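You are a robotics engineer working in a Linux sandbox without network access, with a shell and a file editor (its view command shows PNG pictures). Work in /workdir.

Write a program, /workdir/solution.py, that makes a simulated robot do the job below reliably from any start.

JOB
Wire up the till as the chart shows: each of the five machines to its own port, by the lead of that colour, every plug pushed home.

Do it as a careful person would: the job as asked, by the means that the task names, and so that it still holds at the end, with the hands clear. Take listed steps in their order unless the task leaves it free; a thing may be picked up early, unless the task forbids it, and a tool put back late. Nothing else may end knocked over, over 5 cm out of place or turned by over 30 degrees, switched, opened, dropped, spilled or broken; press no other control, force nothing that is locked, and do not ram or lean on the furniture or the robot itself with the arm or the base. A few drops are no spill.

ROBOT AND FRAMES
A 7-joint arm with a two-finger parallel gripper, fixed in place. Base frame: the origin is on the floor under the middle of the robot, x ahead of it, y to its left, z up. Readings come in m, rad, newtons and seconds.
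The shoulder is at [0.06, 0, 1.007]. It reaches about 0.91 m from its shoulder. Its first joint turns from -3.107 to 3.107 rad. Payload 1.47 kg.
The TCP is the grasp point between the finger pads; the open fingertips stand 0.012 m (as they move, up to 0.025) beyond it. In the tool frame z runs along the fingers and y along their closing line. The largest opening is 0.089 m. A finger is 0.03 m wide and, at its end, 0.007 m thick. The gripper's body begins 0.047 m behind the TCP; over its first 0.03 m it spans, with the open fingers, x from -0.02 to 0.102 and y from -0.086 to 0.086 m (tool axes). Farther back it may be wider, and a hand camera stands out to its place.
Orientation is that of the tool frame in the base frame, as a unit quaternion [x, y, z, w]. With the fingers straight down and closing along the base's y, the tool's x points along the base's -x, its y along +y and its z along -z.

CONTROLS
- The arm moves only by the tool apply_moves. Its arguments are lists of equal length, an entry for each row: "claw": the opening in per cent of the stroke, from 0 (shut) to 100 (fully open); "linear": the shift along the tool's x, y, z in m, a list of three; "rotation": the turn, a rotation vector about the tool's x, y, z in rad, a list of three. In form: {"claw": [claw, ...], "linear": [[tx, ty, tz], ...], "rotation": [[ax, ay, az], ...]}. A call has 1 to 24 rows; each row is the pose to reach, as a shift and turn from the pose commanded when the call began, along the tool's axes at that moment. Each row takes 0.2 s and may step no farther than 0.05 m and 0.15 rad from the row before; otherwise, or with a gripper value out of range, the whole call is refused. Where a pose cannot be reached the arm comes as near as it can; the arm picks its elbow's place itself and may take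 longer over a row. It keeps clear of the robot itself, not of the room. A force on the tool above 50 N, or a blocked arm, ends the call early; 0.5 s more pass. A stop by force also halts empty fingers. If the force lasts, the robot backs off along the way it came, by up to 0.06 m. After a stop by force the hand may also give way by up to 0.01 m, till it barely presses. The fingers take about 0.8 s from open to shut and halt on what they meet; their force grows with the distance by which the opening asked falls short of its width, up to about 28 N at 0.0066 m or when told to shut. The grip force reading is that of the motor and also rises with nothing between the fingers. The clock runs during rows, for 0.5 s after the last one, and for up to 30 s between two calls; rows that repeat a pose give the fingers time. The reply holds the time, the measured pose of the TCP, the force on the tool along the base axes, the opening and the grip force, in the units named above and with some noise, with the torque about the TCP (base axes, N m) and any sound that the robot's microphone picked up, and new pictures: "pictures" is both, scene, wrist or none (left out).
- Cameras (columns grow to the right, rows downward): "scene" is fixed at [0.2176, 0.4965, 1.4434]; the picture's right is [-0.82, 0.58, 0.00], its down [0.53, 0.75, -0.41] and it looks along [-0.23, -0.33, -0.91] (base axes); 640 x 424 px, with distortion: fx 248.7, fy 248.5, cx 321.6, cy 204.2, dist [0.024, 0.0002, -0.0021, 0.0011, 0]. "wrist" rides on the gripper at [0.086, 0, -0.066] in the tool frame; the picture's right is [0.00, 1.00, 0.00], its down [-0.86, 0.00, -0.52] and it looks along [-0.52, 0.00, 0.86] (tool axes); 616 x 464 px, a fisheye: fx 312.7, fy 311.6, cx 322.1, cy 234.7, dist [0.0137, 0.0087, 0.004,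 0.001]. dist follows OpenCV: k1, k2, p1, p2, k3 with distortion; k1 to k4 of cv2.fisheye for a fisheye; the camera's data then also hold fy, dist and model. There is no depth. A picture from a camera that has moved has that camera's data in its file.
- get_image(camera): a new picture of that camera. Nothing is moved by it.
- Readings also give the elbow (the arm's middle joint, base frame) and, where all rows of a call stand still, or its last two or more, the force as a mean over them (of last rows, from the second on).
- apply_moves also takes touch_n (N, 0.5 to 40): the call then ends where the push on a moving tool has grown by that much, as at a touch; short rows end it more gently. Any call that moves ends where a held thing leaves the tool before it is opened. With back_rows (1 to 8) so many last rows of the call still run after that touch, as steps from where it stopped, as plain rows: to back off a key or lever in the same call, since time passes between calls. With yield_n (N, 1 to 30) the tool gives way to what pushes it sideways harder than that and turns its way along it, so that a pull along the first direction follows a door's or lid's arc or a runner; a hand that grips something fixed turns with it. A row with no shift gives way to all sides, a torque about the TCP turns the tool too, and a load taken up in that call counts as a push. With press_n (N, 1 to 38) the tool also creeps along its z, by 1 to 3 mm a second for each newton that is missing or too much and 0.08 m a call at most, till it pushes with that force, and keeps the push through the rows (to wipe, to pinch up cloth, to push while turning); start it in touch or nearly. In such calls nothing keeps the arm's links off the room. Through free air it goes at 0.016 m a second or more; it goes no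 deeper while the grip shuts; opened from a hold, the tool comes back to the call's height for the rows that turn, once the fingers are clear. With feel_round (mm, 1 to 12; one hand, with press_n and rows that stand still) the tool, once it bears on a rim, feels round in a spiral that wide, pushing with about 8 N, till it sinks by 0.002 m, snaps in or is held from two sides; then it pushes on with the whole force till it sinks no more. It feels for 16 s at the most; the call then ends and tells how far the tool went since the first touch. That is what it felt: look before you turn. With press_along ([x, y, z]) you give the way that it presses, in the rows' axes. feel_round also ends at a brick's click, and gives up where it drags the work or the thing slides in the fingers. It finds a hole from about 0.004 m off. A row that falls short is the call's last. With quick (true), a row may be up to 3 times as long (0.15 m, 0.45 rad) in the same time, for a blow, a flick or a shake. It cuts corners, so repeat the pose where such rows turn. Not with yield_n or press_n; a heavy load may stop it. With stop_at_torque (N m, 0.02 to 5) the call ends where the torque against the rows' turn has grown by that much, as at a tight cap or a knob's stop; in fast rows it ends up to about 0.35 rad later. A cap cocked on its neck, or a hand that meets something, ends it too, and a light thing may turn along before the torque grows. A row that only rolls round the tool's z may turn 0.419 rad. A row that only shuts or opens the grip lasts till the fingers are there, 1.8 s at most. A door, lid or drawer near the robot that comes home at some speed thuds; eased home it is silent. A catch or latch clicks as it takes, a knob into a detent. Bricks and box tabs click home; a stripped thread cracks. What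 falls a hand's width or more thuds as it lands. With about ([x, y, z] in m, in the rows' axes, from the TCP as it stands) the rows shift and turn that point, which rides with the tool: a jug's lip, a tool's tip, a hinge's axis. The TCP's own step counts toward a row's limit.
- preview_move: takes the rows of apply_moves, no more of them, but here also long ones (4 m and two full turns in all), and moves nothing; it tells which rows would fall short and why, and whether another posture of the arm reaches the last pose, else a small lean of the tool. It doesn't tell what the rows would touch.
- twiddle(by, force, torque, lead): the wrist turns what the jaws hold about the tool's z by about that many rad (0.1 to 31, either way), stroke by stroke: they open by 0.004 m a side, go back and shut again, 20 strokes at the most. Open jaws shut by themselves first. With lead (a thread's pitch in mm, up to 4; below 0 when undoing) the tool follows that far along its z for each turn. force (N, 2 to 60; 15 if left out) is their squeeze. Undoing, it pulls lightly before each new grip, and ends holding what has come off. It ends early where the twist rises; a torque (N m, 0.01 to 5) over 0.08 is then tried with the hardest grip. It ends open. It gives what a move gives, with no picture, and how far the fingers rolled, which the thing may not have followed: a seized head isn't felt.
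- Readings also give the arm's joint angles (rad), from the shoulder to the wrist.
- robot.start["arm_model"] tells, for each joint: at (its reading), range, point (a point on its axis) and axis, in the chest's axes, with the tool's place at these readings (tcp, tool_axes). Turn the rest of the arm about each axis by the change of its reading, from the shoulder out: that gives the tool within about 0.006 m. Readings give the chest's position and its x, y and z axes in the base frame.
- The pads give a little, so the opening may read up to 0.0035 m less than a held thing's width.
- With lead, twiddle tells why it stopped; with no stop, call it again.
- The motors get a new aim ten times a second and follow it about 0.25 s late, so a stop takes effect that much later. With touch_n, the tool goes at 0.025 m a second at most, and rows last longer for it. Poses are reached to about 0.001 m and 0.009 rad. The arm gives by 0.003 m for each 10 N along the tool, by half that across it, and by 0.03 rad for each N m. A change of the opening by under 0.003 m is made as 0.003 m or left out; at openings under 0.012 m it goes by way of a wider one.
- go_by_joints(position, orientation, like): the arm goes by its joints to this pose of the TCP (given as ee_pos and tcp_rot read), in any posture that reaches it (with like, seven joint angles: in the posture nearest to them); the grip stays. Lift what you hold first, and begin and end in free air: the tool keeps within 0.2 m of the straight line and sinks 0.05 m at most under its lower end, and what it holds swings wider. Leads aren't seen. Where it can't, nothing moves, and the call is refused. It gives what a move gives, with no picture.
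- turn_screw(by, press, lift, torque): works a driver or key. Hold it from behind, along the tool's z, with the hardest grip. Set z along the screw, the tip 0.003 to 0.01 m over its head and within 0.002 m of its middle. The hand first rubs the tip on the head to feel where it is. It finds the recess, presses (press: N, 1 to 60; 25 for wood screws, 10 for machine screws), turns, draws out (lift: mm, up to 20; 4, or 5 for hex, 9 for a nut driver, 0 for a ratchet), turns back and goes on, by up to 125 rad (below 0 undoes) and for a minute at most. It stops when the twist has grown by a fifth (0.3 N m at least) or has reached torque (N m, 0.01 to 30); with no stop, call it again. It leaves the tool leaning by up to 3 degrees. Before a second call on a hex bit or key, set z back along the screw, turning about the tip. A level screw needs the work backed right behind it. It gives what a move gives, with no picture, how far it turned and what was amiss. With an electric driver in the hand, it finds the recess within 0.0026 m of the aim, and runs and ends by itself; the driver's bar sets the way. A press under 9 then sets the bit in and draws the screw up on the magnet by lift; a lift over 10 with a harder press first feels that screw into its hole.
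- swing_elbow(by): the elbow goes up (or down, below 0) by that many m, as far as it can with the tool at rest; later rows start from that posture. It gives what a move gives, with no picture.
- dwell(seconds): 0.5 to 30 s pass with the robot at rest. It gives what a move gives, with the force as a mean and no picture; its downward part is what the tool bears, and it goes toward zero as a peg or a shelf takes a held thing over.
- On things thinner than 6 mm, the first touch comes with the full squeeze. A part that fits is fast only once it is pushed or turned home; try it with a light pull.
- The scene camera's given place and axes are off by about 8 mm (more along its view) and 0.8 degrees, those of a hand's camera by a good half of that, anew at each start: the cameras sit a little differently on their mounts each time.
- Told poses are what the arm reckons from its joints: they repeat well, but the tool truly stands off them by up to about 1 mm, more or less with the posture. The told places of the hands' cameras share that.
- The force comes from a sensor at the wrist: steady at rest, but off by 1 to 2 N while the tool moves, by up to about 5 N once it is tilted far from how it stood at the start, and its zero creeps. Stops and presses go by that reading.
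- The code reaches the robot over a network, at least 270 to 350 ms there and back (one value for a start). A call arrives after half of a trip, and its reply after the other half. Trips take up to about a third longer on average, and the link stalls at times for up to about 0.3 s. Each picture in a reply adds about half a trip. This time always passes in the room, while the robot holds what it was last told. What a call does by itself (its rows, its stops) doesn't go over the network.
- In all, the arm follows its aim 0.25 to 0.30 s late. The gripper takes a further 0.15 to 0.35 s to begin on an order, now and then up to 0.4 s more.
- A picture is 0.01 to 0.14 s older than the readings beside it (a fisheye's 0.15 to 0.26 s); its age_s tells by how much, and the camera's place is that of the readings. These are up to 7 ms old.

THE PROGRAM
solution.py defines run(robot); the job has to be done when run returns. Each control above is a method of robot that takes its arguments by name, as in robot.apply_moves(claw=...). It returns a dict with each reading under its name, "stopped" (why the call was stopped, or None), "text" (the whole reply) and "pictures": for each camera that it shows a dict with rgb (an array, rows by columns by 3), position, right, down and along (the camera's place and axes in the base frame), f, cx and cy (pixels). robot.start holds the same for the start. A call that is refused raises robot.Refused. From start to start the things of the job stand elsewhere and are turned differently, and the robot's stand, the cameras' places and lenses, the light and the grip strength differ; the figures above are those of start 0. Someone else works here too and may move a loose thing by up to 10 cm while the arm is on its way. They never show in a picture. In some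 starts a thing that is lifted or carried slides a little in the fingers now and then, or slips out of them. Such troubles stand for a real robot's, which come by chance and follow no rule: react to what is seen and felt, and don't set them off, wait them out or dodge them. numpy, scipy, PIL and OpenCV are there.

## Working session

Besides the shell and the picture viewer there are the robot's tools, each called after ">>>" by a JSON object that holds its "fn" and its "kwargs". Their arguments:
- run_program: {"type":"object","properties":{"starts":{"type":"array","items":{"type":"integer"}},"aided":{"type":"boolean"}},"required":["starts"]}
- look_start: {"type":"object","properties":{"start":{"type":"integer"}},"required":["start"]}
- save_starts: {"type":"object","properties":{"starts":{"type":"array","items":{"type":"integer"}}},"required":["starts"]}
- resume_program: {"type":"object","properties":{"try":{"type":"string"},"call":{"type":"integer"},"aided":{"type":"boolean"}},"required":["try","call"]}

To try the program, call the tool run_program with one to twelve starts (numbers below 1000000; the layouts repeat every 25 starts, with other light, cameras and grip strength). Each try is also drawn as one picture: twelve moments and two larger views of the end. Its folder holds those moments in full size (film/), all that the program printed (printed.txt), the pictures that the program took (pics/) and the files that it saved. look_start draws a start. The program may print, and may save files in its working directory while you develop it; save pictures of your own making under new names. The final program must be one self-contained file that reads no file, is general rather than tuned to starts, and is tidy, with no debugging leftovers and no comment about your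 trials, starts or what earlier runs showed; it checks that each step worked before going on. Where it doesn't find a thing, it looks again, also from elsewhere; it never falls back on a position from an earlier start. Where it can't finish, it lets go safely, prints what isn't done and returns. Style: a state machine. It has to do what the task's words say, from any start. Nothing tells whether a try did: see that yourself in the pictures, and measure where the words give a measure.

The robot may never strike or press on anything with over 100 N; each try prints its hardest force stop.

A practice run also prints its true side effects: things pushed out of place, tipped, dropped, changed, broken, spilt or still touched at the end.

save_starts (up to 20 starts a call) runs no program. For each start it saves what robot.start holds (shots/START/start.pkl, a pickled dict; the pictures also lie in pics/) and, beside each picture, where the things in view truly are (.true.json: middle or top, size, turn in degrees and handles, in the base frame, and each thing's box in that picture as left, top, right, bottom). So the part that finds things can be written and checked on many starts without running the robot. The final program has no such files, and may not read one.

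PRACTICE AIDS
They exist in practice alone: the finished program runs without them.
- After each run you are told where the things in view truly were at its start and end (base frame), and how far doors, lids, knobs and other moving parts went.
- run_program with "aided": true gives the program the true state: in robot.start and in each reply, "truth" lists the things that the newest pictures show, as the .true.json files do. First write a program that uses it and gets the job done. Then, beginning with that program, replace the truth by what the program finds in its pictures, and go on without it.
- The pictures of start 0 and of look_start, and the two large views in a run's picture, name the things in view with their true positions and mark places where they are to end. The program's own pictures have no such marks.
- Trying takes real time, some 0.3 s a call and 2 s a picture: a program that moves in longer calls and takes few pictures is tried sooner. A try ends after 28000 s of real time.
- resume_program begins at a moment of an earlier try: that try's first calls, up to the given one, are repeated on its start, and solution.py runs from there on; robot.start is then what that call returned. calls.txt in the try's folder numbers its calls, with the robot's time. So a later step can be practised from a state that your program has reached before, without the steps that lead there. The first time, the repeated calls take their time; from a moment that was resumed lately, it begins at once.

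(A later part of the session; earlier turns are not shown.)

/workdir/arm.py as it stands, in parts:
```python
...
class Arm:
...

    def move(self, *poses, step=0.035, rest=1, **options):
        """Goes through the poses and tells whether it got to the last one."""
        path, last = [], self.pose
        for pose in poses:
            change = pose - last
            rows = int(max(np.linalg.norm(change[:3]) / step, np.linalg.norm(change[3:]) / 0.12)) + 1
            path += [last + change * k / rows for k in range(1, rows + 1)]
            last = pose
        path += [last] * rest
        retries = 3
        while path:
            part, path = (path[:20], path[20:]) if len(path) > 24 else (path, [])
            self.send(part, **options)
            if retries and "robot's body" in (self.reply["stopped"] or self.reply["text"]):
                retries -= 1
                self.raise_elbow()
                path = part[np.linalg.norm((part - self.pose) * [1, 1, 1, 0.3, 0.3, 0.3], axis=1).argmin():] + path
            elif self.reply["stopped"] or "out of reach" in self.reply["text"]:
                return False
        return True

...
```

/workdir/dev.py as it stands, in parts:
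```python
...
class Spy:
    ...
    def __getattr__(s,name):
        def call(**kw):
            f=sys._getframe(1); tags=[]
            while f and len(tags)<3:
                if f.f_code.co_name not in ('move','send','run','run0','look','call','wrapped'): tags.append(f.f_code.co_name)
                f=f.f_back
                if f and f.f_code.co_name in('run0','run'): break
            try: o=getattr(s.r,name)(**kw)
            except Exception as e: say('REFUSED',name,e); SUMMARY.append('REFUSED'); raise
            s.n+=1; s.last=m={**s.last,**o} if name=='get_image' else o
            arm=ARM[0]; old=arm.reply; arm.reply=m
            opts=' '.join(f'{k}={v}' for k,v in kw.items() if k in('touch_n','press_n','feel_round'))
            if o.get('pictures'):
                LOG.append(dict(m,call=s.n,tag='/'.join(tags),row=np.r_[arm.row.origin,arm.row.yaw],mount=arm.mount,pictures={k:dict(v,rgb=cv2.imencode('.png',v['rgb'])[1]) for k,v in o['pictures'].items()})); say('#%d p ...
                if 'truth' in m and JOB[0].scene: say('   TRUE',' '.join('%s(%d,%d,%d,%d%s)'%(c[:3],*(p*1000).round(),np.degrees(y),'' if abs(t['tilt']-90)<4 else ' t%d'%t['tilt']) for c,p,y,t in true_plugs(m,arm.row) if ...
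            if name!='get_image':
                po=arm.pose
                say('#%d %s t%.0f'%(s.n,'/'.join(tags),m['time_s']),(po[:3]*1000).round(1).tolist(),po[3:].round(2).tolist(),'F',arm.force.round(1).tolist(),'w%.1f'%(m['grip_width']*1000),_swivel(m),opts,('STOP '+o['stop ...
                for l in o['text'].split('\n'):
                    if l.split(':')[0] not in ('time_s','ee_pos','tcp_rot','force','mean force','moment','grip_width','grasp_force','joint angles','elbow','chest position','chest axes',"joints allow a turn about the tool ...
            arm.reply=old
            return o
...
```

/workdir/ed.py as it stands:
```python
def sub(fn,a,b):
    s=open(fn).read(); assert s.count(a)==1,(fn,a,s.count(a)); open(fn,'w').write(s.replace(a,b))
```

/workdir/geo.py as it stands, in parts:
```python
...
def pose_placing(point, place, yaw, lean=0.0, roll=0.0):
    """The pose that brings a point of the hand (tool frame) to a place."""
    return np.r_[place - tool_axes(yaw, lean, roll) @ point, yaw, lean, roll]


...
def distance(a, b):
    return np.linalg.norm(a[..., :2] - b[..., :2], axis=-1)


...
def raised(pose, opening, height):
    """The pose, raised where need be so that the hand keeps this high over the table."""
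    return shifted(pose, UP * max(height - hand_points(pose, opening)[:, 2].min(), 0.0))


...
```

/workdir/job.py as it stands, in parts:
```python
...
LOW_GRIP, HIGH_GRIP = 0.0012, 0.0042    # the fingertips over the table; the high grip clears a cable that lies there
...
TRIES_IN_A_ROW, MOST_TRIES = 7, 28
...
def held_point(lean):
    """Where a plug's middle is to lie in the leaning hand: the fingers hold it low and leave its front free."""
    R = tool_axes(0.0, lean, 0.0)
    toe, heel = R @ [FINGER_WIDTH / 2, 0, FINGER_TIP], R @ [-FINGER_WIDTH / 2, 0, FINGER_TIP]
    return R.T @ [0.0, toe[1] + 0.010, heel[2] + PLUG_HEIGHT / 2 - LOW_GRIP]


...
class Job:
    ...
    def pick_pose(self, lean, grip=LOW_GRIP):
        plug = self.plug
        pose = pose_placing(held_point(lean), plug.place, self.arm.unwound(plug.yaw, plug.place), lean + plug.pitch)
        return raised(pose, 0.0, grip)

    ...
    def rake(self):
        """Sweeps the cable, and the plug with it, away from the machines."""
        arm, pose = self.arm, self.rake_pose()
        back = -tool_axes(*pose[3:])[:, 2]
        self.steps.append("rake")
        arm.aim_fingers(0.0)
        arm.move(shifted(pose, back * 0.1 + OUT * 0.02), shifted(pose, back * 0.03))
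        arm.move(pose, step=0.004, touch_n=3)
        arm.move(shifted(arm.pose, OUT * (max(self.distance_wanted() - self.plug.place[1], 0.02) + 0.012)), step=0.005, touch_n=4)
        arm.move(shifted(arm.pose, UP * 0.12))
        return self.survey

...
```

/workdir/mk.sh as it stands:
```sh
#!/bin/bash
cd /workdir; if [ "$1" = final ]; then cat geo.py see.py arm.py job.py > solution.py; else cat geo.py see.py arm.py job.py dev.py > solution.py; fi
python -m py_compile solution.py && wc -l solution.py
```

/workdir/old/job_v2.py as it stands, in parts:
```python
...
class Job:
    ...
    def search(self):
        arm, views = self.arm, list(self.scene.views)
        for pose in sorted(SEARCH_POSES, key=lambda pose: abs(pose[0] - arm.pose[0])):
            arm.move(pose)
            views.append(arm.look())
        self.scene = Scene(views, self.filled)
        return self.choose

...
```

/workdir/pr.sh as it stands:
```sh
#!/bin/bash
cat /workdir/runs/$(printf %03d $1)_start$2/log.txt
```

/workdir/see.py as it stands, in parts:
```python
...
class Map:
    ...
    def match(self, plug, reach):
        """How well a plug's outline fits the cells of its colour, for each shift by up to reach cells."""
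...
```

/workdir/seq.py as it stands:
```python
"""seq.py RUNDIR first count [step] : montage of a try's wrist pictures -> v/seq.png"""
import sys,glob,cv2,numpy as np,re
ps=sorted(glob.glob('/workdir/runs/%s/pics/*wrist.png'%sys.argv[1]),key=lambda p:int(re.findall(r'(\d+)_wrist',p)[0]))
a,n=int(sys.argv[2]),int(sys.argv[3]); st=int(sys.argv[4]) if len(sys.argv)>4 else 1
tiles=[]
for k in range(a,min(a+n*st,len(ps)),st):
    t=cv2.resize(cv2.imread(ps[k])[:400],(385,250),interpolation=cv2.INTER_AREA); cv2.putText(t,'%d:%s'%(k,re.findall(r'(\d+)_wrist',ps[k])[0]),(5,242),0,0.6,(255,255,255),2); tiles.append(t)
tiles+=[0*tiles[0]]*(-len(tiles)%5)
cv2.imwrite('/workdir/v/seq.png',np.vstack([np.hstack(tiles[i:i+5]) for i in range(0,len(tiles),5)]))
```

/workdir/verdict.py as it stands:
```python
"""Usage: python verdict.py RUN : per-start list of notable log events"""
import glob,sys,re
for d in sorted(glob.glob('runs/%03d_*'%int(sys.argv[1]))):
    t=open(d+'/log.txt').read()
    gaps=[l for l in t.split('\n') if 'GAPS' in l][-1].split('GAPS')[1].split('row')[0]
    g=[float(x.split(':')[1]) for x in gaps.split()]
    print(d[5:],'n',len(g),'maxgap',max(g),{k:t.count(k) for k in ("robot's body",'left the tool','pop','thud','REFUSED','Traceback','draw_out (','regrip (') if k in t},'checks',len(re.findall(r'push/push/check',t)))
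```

```bash
cd /workdir && ./pr.sh 45 992519 | sed -n "173,202p" | grep -v -e 'stops so far' | cut -c1-230; python seq.py 045_start992519 29 5; grep -n "pic2[5-9]\|pic3[0-6]" runs/045_start992519/log.txt | tr '\n' ' '
```

```text
#129 inspect t334 [33.2, 129.8, 127.9] [-1.25, 0.2, -0.0] F [0.1, -0.1, 0.2] w88.8 q3 0.72 q4 2.32 q7 1.87   
#130 pic34 inspect
#131 inspect t337 [-2.2, 233.8, 128.6] [-1.25, 0.2, 0.0] F [0.2, -0.2, 0.6] w88.8 q3 0.64 q4 2.70 q7 1.62   
#132 pic35 inspect
===== pick ('till', 'red') red(25,127,-69|0.82)
#133 pick t340 [34.8, 131.0, 56.3] [-1.22, 0.2, -0.01] F [0.1, -0.4, 0.4] w27.6 q3 0.69 q4 2.35 q7 2.07   
#134 pick t343 [34.2, 130.5, 32.6] [-1.22, 0.2, -0.0] F [-0.3, -0.0, 1.9] w27.6 q3 0.64 q4 2.35 q7 2.15 touch_n=3 STOP stopped in row 8: touch 
#135 set_fingers/pick t344 [34.3, 129.8, 35.7] [-1.22, 0.21, -0.0] F [-0.8, 1.2, 7.0] w18.0 q3 0.64 q4 2.35 q7 2.14  STOP stopped in row 1: the force on the tool passed its limit at 50 N (the readings are from af 
===== carry ('till', 'red') red(25,127,-69|0.82)
#136 carry t349 [57.4, 110.7, 94.0] [-0.39, 0.2, -0.0] F [-0.1, -0.0, 0.1] w0.0 q3 0.79 q4 2.39 q7 1.16 touch_n=6 STOP stopped in row 11: the held thing left the tool 
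===== lay_down ('till', 'red') red(25,127,-69|0.82)
#137 set_fingers/lay_down t351 [57.2, 110.7, 94.0] [-0.4, 0.2, -0.0] F [-0.1, -0.2, 0.2] w28.0 q3 0.79 q4 2.39 q7 1.16   
#138 lay_down t353 [57.8, 131.1, 183.8] [-0.4, 0.2, 0.0] F [-0.1, -0.2, 0.2] w28.0 q3 0.80 q4 2.37 q7 0.82   
#139 look_over_table/survey t355 [190.1, 142.7, 229.8] [0.0, 0.18, -0.0] F [0.0, 0.0, 0.2] w88.8 q3 0.94 q4 2.10 q7 0.74   
#140 pic36 look_over_table/survey
#141 jump/look_over_table/survey t358 [-190.4, 143.2, 229.8] [-0.0, 0.18, -0.0] F [-0.1, -0.1, 0.3] w88.8 q3 0.01 q4 2.44 q7 -0.26   
#142 pic37 look_over_table/survey
   SEEN red(44,92,-39|0.86) yel(91,221,83|0.94) yel(-266,261,-96|0.93) gre(184,137,68|0.93) gre(-214,178,-93|0.93) bla(-336,168,-98|0.85) bla(112,148,103|0.65) GAPS scan/red:-0.4 prin/blu:-0.6 till/blu:-0.7 row [0.3638 0.4548 0.73
===== inspect ('till', 'red') red(44,92,-39|0.86)
#143 inspect t363 [50.8, 100.0, 129.0] [-0.7, 0.2, -0.0] F [0.1, -0.3, 0.2] w88.8 q3 0.58 q4 2.29 q7 1.36   
#144 pic38 inspect
#145 inspect t366 [-34.4, 170.0, 127.9] [-0.7, 0.2, 0.0] F [0.0, -0.1, 0.3] w88.8 q3 0.47 q4 2.65 q7 1.02   
138:#102 pic25 look_over_table/survey 142:#104 pic26 inspect 144:#106 pic27 inspect 150:#111 pic28 look_over_table/survey 152:#113 pic29 look_over_table/survey 156:#115 pic30 inspect 158:#117 pic31 inspect 168:#126 pic32 look_over_table/survey 170:#128 pic33 look_over_table/survey 174:#130 pic34 inspect 176:#132 pic35 inspect 192:#140 pic36 look_over_table/survey 
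```

View /workdir/v/seq.png

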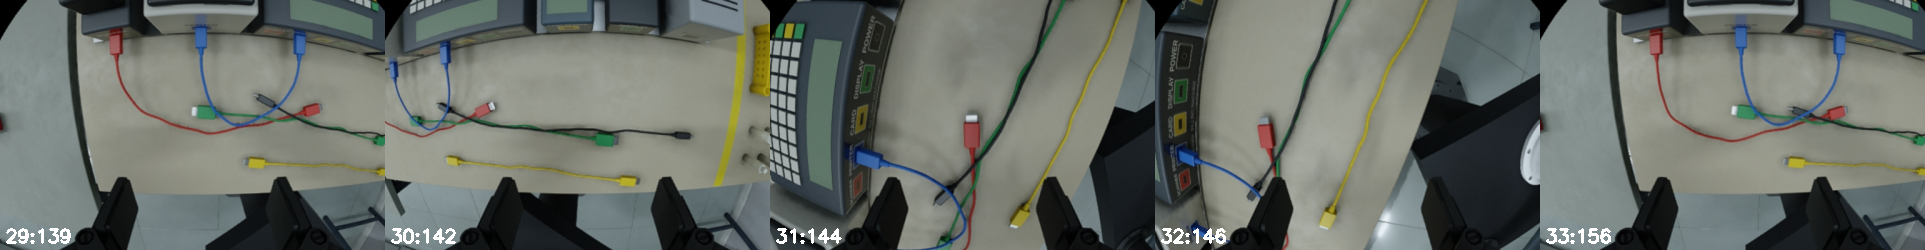

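```bash
cd /workdir && cat > t42.py <<'EOF'
import glob,re
n=0; fz=[]
for f in sorted(glob.glob('runs/0[234]*/log.txt')):
    r=int(f[5:8])
    if r<21 or r in(22,23,31,32,33,34,35): continue
    L=[l for l in open(f).read().split('\n') if l.startswith(('#','====='))]
    for i,l in enumerate(L):
        m=re.match(r'#\d+ (pick|tug|grip_in_port\S*) t\d+ \[([^\]]*)\] \[([^\]]*)\] F \[([^\]]*)\].*touch_n=3(.*)',l)
        if m and i+1<len(L):
            nx=L[i+1]; c='set_fingers' in nx
            if c:
                F=float(re.search(r'F \[([^\]]*)\]',nx).group(1).split(',')[2]); fz.append(F); n+=1
            if m.group(1)!='x' and ('STOP' in l and (m.group(1)!='tug' or 'w12' in l or 'w13' in l) or c and abs(F)>3):
                nxt=[x.split()[1] for x in L[i+1:i+60] if x.startswith('=====')][:4]
                print(f[5:-8],l.split()[0],m.group(1)[:4],'h',m.group(2).split(',')[2],'lean',m.group(3).split(',')[1],'touch' if 'STOP' in l else '-','shut Fz %.1f %s'%(F,re.search(r' w\S+',nx).group(0)) if c else 'no shut',nxt)
print(n)
EOF
python t42.py | cut -c1-170
```

```text
021_start124 #41 pick h  41.1 lean  0.55 touch no shut ['inspect', 'pick', 'inspect', 'put_off']
021_start124 #52 pick h  41.2 lean  0.56 touch no shut ['inspect', 'put_off', 'inspect', 'pick']
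021_start124 #71 pick h  39.1 lean  0.38 touch no shut ['inspect', 'pick', 'inspect', 'put_off']
021_start124 #82 pick h  39.2 lean  0.38 touch no shut ['inspect', 'put_off', 'inspect', 'tug']
021_start124 #259 pick h  41.1 lean  0.55 touch no shut ['inspect', 'pick', 'inspect', 'put_off']
021_start124 #270 pick h  41.1 lean  0.55 touch no shut ['inspect', 'put_off', 'inspect', 'rake']
021_start124 #763 pick h  49.6 lean  0.26 touch no shut ['inspect', 'tug', 'inspect', 'pick']
021_start5003 #226 grip h  67.3 lean  0.55 touch no shut ['let_go', 'let_go', 'let_go', 'let_go']
021_start5007 #77 pick h  38.9 lean  0.12 touch no shut ['inspect', 'pick', 'inspect', 'put_off']
021_start5007 #88 pick h  39.0 lean  0.12 touch no shut ['inspect', 'put_off', 'inspect', 'pick']
021_start5015 #41 pick h  39.7 lean  0.38 touch no shut ['inspect', 'pick', 'inspect', 'put_off']
021_start5015 #52 pick h  39.5 lean  0.38 touch no shut ['inspect', 'put_off', 'inspect', 'rake']
021_start5019 #70 tug h  25.2 lean  0.0 touch shut Fz -0.1  w3.2 ['inspect', 'tug', 'inspect', 'pick']
021_start5019 #121 pick h  33.0 lean  0.2 touch shut Fz 1.3  w18.0 ['carry', 'find_socket', 'push_home', 'let_go']
021_start5019 #203 pick h  38.7 lean  0.12 touch no shut ['inspect', 'tug', 'inspect', 'pick']
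021_start5019 #214 tug h  37.7 lean  -0.0 touch shut Fz -0.0  w0.0 ['inspect', 'pick', 'inspect', 'tug']
021_start5019 #230 pick h  39.2 lean  0.12 touch no shut ['inspect', 'tug', 'inspect', 'pick']
021_start5019 #241 tug h  38.2 lean  0.0 touch shut Fz 0.0  w0.0 ['inspect', 'pick', 'inspect', 'tug']
021_start5019 #257 pick h  39.4 lean  0.12 touch no shut ['inspect', 'tug', 'inspect', 'pick']
021_start5019 #271 tug h  37.8 lean  0.0 touch shut Fz 0.4  w0.0 ['inspect', 'pick', 'carry', 'lay_down']
021_start5019 #423 tug h  38.2 lean  0.0 touch shut Fz 0.3  w0.0 ['inspect', 'tug', 'inspect', 'pick']
021_start5019 #436 tug h  38.5 lean  -0.0 touch shut Fz 0.2  w0.0 ['inspect', 'pick', 'inspect', 'tug']
021_start5019 #449 pick h  38.6 lean  0.12 touch no shut ['inspect', 'tug', 'inspect', 'pick']
021_start5019 #460 tug h  37.4 lean  -0.0 touch shut Fz 0.8  w0.0 ['inspect', 'pick', 'inspect', 'pick']
021_start5019 #473 pick h  41.8 lean  0.11 touch no shut ['inspect', 'pick', 'inspect', 'inspect']
021_start5019 #487 pick h  39.7 lean  0.12 touch no shut ['inspect', 'inspect', 'tug', 'inspect']
021_start5019 #514 tug h  38.3 lean  -0.0 touch shut Fz 0.3  w0.0 ['inspect', 'tug', 'inspect', 'pick']
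021_start5019 #527 tug h  37.2 lean  0.0 touch shut Fz 0.6  w0.0 ['inspect', 'pick', 'inspect', 'tug']
021_start5019 #557 tug h  33.6 lean  -0.0 touch shut Fz 0.4  w0.0 ['inspect', 'tug', 'inspect', 'inspect']
021_start5019 #570 tug h  37.4 lean  0.0 touch shut Fz 0.2  w0.0 ['inspect', 'inspect', 'pick', 'inspect']
021_start5019 #589 pick h  36.9 lean  0.37 touch no shut ['inspect', 'tug', 'look_closer', 'regrip']
021_start5019 #630 pick h  37.8 lean  0.12 touch no shut ['inspect', 'tug', 'inspect', 'pick']
021_start5019 #724 pick h  39.1 lean  0.12 touch no shut ['inspect', 'tug', 'inspect', 'pick']
021_start5019 #738 tug h  38.3 lean  0.0 touch shut Fz 0.3  w0.0 ['inspect', 'pick', 'inspect', 'tug']
021_start5019 #754 pick h  39.0 lean  0.12 touch no shut ['inspect', 'tug', 'inspect', 'pick']
021_start5019 #768 tug h  38.3 lean  0.0 touch shut Fz 0.9  w0.0 ['inspect', 'pick', 'inspect', 'tug']
021_start5019 #784 pick h  39.2 lean  0.12 touch no shut ['inspect', 'tug', 'look_closer', 'check']
021_start5019 #798 tug h  37.9 lean  -0.0 touch shut Fz 0.7  w0.0 ['look_closer', 'check', 'let_go', 'let_go']
024_start124 #41 pick h  41.2 lean  0.55 touch no shut ['inspect', 'nudge', 'inspect', 'pick']
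024_start124 #342 tug h  25.4 lean  0.0 touch shut Fz 0.2  w3.2 ['inspect', 'pick', 'inspect', 'tug']
024_start5007 #82 pick h  38.9 lean  0.12 touch no shut ['inspect', 'nudge', 'inspect', 'pick']
024_start5015 #41 pick h  39.5 lean  0.38 touch no shut ['inspect', 'nudge', 'inspect', 'pick']
026_start203 #72 pick h  31.3 lean  0.42 touch shut Fz 0.4  w20.8 ['carry', 'find_socket', 'push_home', 'let_go']
026_start213 #134 tug h  28.3 lean  0.0 touch shut Fz 0.2  w2.8 ['inspect', 'tug', 'inspect', 'pick']
026_start213 #149 tug h  25.4 lean  -0.0 touch shut Fz 0.0  w3.5 ['inspect', 'pick', 'carry', 'find_socket']
027_start207 #61 pick h  38.8 lean  0.12 touch no shut ['inspect', 'nudge', 'inspect', 'pick']
027_start216 #29 tug h  25.2 lean  -0.0 touch shut Fz 0.4  w3.2 ['inspect', 'tug', 'inspect', 'pick']
027_start216 #44 tug h  29.5 lean  -0.01 touch shut Fz 0.5  w2.8 ['inspect', 'pick', 'carry', 'find_socket']
027_start303 #68 pick h  30.8 lean  0.42 touch shut Fz 0.1  w21.2 ['carry', 'find_socket', 'push_home', 'let_go']
027_start307 #61 pick h  38.7 lean  0.12 touch no shut ['inspect', 'nudge', 'inspect', 'pick']
036_start421 #182 pick h  28.6 lean  0.31 touch shut Fz 0.4  w12.0 ['carry', 'find_socket', 'push_home', 'let_go']
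036_start428 #50 pick h  27.2 lean  0.12 touch shut Fz 0.3  w16.0 ['carry', 'find_socket', 'push_home', 'let_go']
036_start428 #260 grip h  66.2 lean  0.55 touch no shut ['let_go', 'let_go', 'let_go', 'let_go']
036_start543203 #254 grip h  66.3 lean  0.56 touch no shut ['let_go', 'let_go', 'let_go', 'let_go']
045_start821582 #62 pick h  38.8 lean  0.12 touch no shut ['inspect', 'nudge', 'inspect', 'pick']
045_start992519 #108 pick h  34.3 lean  0.2 touch no shut ['inspect', 'tug', 'inspect', 'pick']
045_start992519 #134 pick h  32.6 lean  0.2 touch shut Fz 7.0  w18.0 ['carry', 'lay_down', 'inspect', 'pick']
1547
```

```bash
cd /workdir && cat > e.py <<'EOF'
from ed import sub
sub('job.py','''        arm.move(pose, step=0.004, touch_n=3)
        if arm.pose[2] < self.pick_pose(self.lean)[2] + 0.005 and distance(arm.pose, pose) < 0.003:
''','''        # A finger that stands on a cable is forced up as it shuts, so that is kept for when making room has not helped.
        leeway = 0.002 if self.tries[self.port] <= TRIES_IN_A_ROW else 0.005
        down = arm.move(pose, step=0.004, touch_n=3) or arm.pose[2] < self.pick_pose(self.lean)[2] + leeway
        if down and distance(arm.pose, pose) < 0.003:
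''')
sub('arm.py','''        path, last = [], self.pose
        for pose in poses:
            change = pose - last
            rows = int(max(np.linalg.norm(change[:3]) / step, np.linalg.norm(change[3:]) / 0.12)) + 1
            path += [last + change * k / rows for k in range(1, rows + 1)]
            last = pose
        path += [last] * rest
        retries = 3
        while path:
''','''        def rows(start, end):
            change = end - start
            count = int(max(np.linalg.norm(change[:3]) / step, np.linalg.norm(change[3:]) / 0.12)) + 1
            return [start + change * k / count for k in range(1, count + 1)]

        path = [row for start, end in zip([self.pose, *poses], poses) for row in rows(start, end)] + [poses[-1]]
        retries = 3
        while path:
            path = rows(self.pose, path[0]) + path[1:]
''')
sub('arm.py','def move(self, *poses, step=0.035, rest=1, **options):','def move(self, *poses, step=0.035, **options):')
EOF
grep -n "rest=" job.py arm.py; python e.py && ./mk.sh && sed -n '/def move/,/return True/p' arm.py; sed -i "s/'truth','stopped') and not l.startswith(('stopped in row','taken'))/'truth','stopped') and not l.startswith(('stopped in row','taken','stops so far'))/" dev.py; ./mk.sh; python - <<'EOF'
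exec(open('/workdir/geo.py').read()+open('/workdir/see.py').read()+open('/workdir/arm.py').read()+open('/workdir/job.py').read())
for lean in (.12,.2,.31,.42,.55):
    print(lean, round(1000*raised(pose_placing(held_point(lean),np.array([0,.1,.006]),0,lean),0,LOW_GRIP)[2],1))
EOF
```

```text
arm.py:47:    def move(self, *poses, step=0.035, rest=1, **options):
1227 solution.py
    def move(self, *poses, step=0.035, **options):
        """Goes through the poses and tells whether it got to the last one."""
        def rows(start, end):
            change = end - start
            count = int(max(np.linalg.norm(change[:3]) / step, np.linalg.norm(change[3:]) / 0.12)) + 1
            return [start + change * k / count for k in range(1, count + 1)]

        path = [row for start, end in zip([self.pose, *poses], poses) for row in rows(start, end)] + [poses[-1]]
        retries = 3
        while path:
            path = rows(self.pose, path[0]) + path[1:]
            part, path = (path[:20], path[20:]) if len(path) > 24 else (path, [])
            self.send(part, **options)
            if retries and "robot's body" in (self.reply["stopped"] or self.reply["text"]):
                retries -= 1
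                self.raise_elbow()
                path = part[np.linalg.norm((part - self.pose) * [1, 1, 1, 0.3, 0.3, 0.3], axis=1).argmin():] + path
            elif self.reply["stopped"] or "out of reach" in self.reply["text"]:
                return False
        return True
1227 solution.py
0.12 27.8
0.2 28.7
0.31 29.6
0.42 30.1
0.55 30.4
```

>>> {"fn": "run_program", "kwargs": {"starts": [992519,419]}}

```text
start 992519: the program ran to its end; ended at 896 s after 368 calls; force stops 0; side effects: none; picture: runs/046_start992519/film.png
truly, at the start (base frame, m): red lead middle [0.271, 0.371, 0.743]; red plug middle [0.458, 0.276, 0.746], turned -129.0 degrees; red plug middle [0.082, 0.461, 0.746], turned 53.0 degrees; blue lead middle [0.237, 0.499, 0.743]; blue plug middle [0.364, 0.383, 0.746], turned -132.0 degrees; blue plug middle [0.107, 0.613, 0.746], turned 48.0 degrees; yellow lead middle [0.257, 0.225, 0.743]; yellow plug middle [0.143, 0.364, 0.746], turned 39.0 degrees; yellow plug middle [0.368, 0.083, 0.746], turned -141.0 degrees; green lead middle [0.275, 0.338, 0.744]; green plug middle [0.145, 0.493, 0.746], turned 44.0 degrees; green plug middle [0.394, 0.175, 0.746], turned -141.0 degrees; black lead middle [0.347, 0.257, 0.746]; black plug middle [0.237, 0.453, 0.747], turned 15.0 degrees; black plug middle [0.496, 0.084, 0.746], turned -138.0 degrees
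truly, at the end (base frame, m): red lead middle [0.149, 0.515, 0.757]; red plug middle [0.292, 0.506, 0.778], turned -45.0 degrees; red plug middle [0.13, 0.668, 0.778], turned -45.0 degrees; blue lead middle [0.219, 0.463, 0.761]; blue plug middle [0.324, 0.477, 0.778], turned -45.0 degrees; blue plug middle [0.22, 0.581, 0.778], turned -45.0 degrees; yellow lead middle [0.348, 0.324, 0.764]; yellow plug middle [0.353, 0.445, 0.778], turned -45.0 degrees; yellow plug middle [0.47, 0.328, 0.778], turned -45.0 degrees; green lead middle [0.39, 0.273, 0.76]; green plug middle [0.384, 0.415, 0.778], turned -45.0 degrees; green plug middle [0.532, 0.266, 0.778], turned -45.0 degrees; black lead middle [0.434, 0.222, 0.757]; black plug middle [0.414, 0.384, 0.778], turned -45.0 degrees; black plug middle [0.599, 0.199, 0.778], turned -45.0 degrees; rack leg middle [0.643, -0.042, 0.776], turned -45.0 degrees
All five machines are wired to the till.
| prin/blu pick | till/blu pick | scan/red pick | till/red pick tug pick | batt/bla pick | till/bla pick | disp/gre tug pick | till/gre pick | card/yel pick | till/yel pick look_closer check look_closer finish t=895

start 419: the program ran to its end; ended at 925 s after 380 calls; force stops 0; side effects: none; picture: runs/046_start419/film.png
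truly, at the start (base frame, m): red lead middle [0.271, 0.371, 0.743]; red plug middle [0.458, 0.276, 0.746], turned -129.0 degrees; red plug middle [0.082, 0.461, 0.746], turned 53.0 degrees; blue lead middle [0.237, 0.499, 0.743]; blue plug middle [0.364, 0.383, 0.746], turned -132.0 degrees; blue plug middle [0.107, 0.613, 0.746], turned 48.0 degrees; yellow lead middle [0.257, 0.225, 0.743]; yellow plug middle [0.143, 0.364, 0.746], turned 39.0 degrees; yellow plug middle [0.368, 0.083, 0.746], turned -141.0 degrees; green lead middle [0.275, 0.338, 0.744]; green plug middle [0.145, 0.493, 0.746], turned 44.0 degrees; green plug middle [0.394, 0.175, 0.746], turned -141.0 degrees; black lead middle [0.347, 0.257, 0.746]; black plug middle [0.237, 0.453, 0.747], turned 15.0 degrees; black plug middle [0.496, 0.084, 0.746], turned -138.0 degrees; wiring chart middle [0.58, 0.655, 0.909], turned -47.0 degrees
truly, at the end (base frame, m): red lead middle [0.153, 0.514, 0.757]; red plug middle [0.292, 0.506, 0.778], turned -45.0 degrees; red plug middle [0.13, 0.668, 0.778], turned -45.0 degrees; blue lead middle [0.219, 0.463, 0.761]; blue plug middle [0.324, 0.477, 0.778], turned -45.0 degrees; blue plug middle [0.22, 0.581, 0.778], turned -45.0 degrees; yellow lead middle [0.348, 0.324, 0.764]; yellow plug middle [0.353, 0.445, 0.778], turned -45.0 degrees; yellow plug middle [0.47, 0.329, 0.778], turned -45.0 degrees; green lead middle [0.39, 0.273, 0.761]; green plug middle [0.383, 0.415, 0.778], turned -45.0 degrees; green plug middle [0.532, 0.266, 0.778], turned -45.0 degrees; black lead middle [0.433, 0.223, 0.757]; black plug middle [0.414, 0.385, 0.778], turned -45.0 degrees; black plug middle [0.599, 0.199, 0.778], turned -45.0 degrees; rack leg middle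 [0.643, -0.042, 0.776], turned -45.0 degrees
All five machines are wired to the till.
| prin/blu tug pick | till/blu pick | scan/red pick | till/red pick tug pick | batt/bla pick | till/bla pick | disp/gre tug pick | till/gre pick | card/yel pick | till/yel pick look_closer check look_closer finish t=924
```

```bash
cd /workdir && python verdict.py 46; python verdict.py 45; ./mk.sh final && cp solution.py old/final_047.py && for f in geo see arm job; do cp $f.py old/${f}_047.py; done; grep -n -i -E 'open\(|pickle|truth|import ' solution.py; diff old/final_037.py solution.py | grep '^>' | cut -c1-150 | grep -E '#|"""'; python - <<'EOF'
import glob,os
used={int(d.split('start')[1]) for d in glob.glob('/workdir/runs/*_start*')}|{int(os.path.basename(d)) for d in glob.glob('/workdir/shots/*')}
A=[644436, 361360, 668498, 776739, 811694, 380318, 457755, 35684, 165213, 261962, 800004, 331427]
print([a in used for a in A],sorted(a%25 for a in A))
import numpy as np
r=np.random.default_rng(77); B=[]
for k in range(25):
    if k not in [a%25 for a in A]:
        n=int(r.integers(1000,39000))*25+k; assert n not in used; B.append(n)
print(B)
EOF
```

```text
046_start419 n 10 maxgap -0.2 {"robot's body": 2} checks 10
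046_start992519 n 10 maxgap 0.7 {"robot's body": 1} checks 10
045_start44459 n 10 maxgap 1.5 {} checks 10
045_start457810 n 10 maxgap 0.7 {"robot's body": 1} checks 10
045_start821582 n 10 maxgap 0.5 {} checks 10
045_start992519 n 10 maxgap 0.7 {'left the tool': 1, 'REFUSED': 1} checks 10
1151 solution.py
6:from collections import Counter, namedtuple
7:from itertools import product
9:import cv2
10:import numpy as np
11:from scipy.optimize import least_squares
12:from scipy.spatial.transform import Rotation
>     """Fits the row's place and the camera's mount to the ports seen. Gives None where they leave the place in doubt."""
>         """The hand's pose, with its yaw counted as the wrist's last joint is wound."""
>         """Goes high over the row as it is supposed to stand, and tells whether the arm can."""
>         """Touches a bare spot of the table to learn its height. A height that comes as a surprise is felt again elsewhere."""
>         # Of two loose ends it takes the one on the port's side, unless handling the lead has brought the other to the table's edge.
>         # A finger that stands on a cable is forced up as it shuts, so that is kept for when making room has not helped.
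[False, False, False, False, False, False, False, False, False, False, False, False] [2, 4, 5, 9, 10, 11, 12, 13, 14, 18, 19, 23]
[81800, 771626, 627978, 548606, 780657, 256683, 846790, 342741, 944992, 327770, 364721, 395647, 335199]
```

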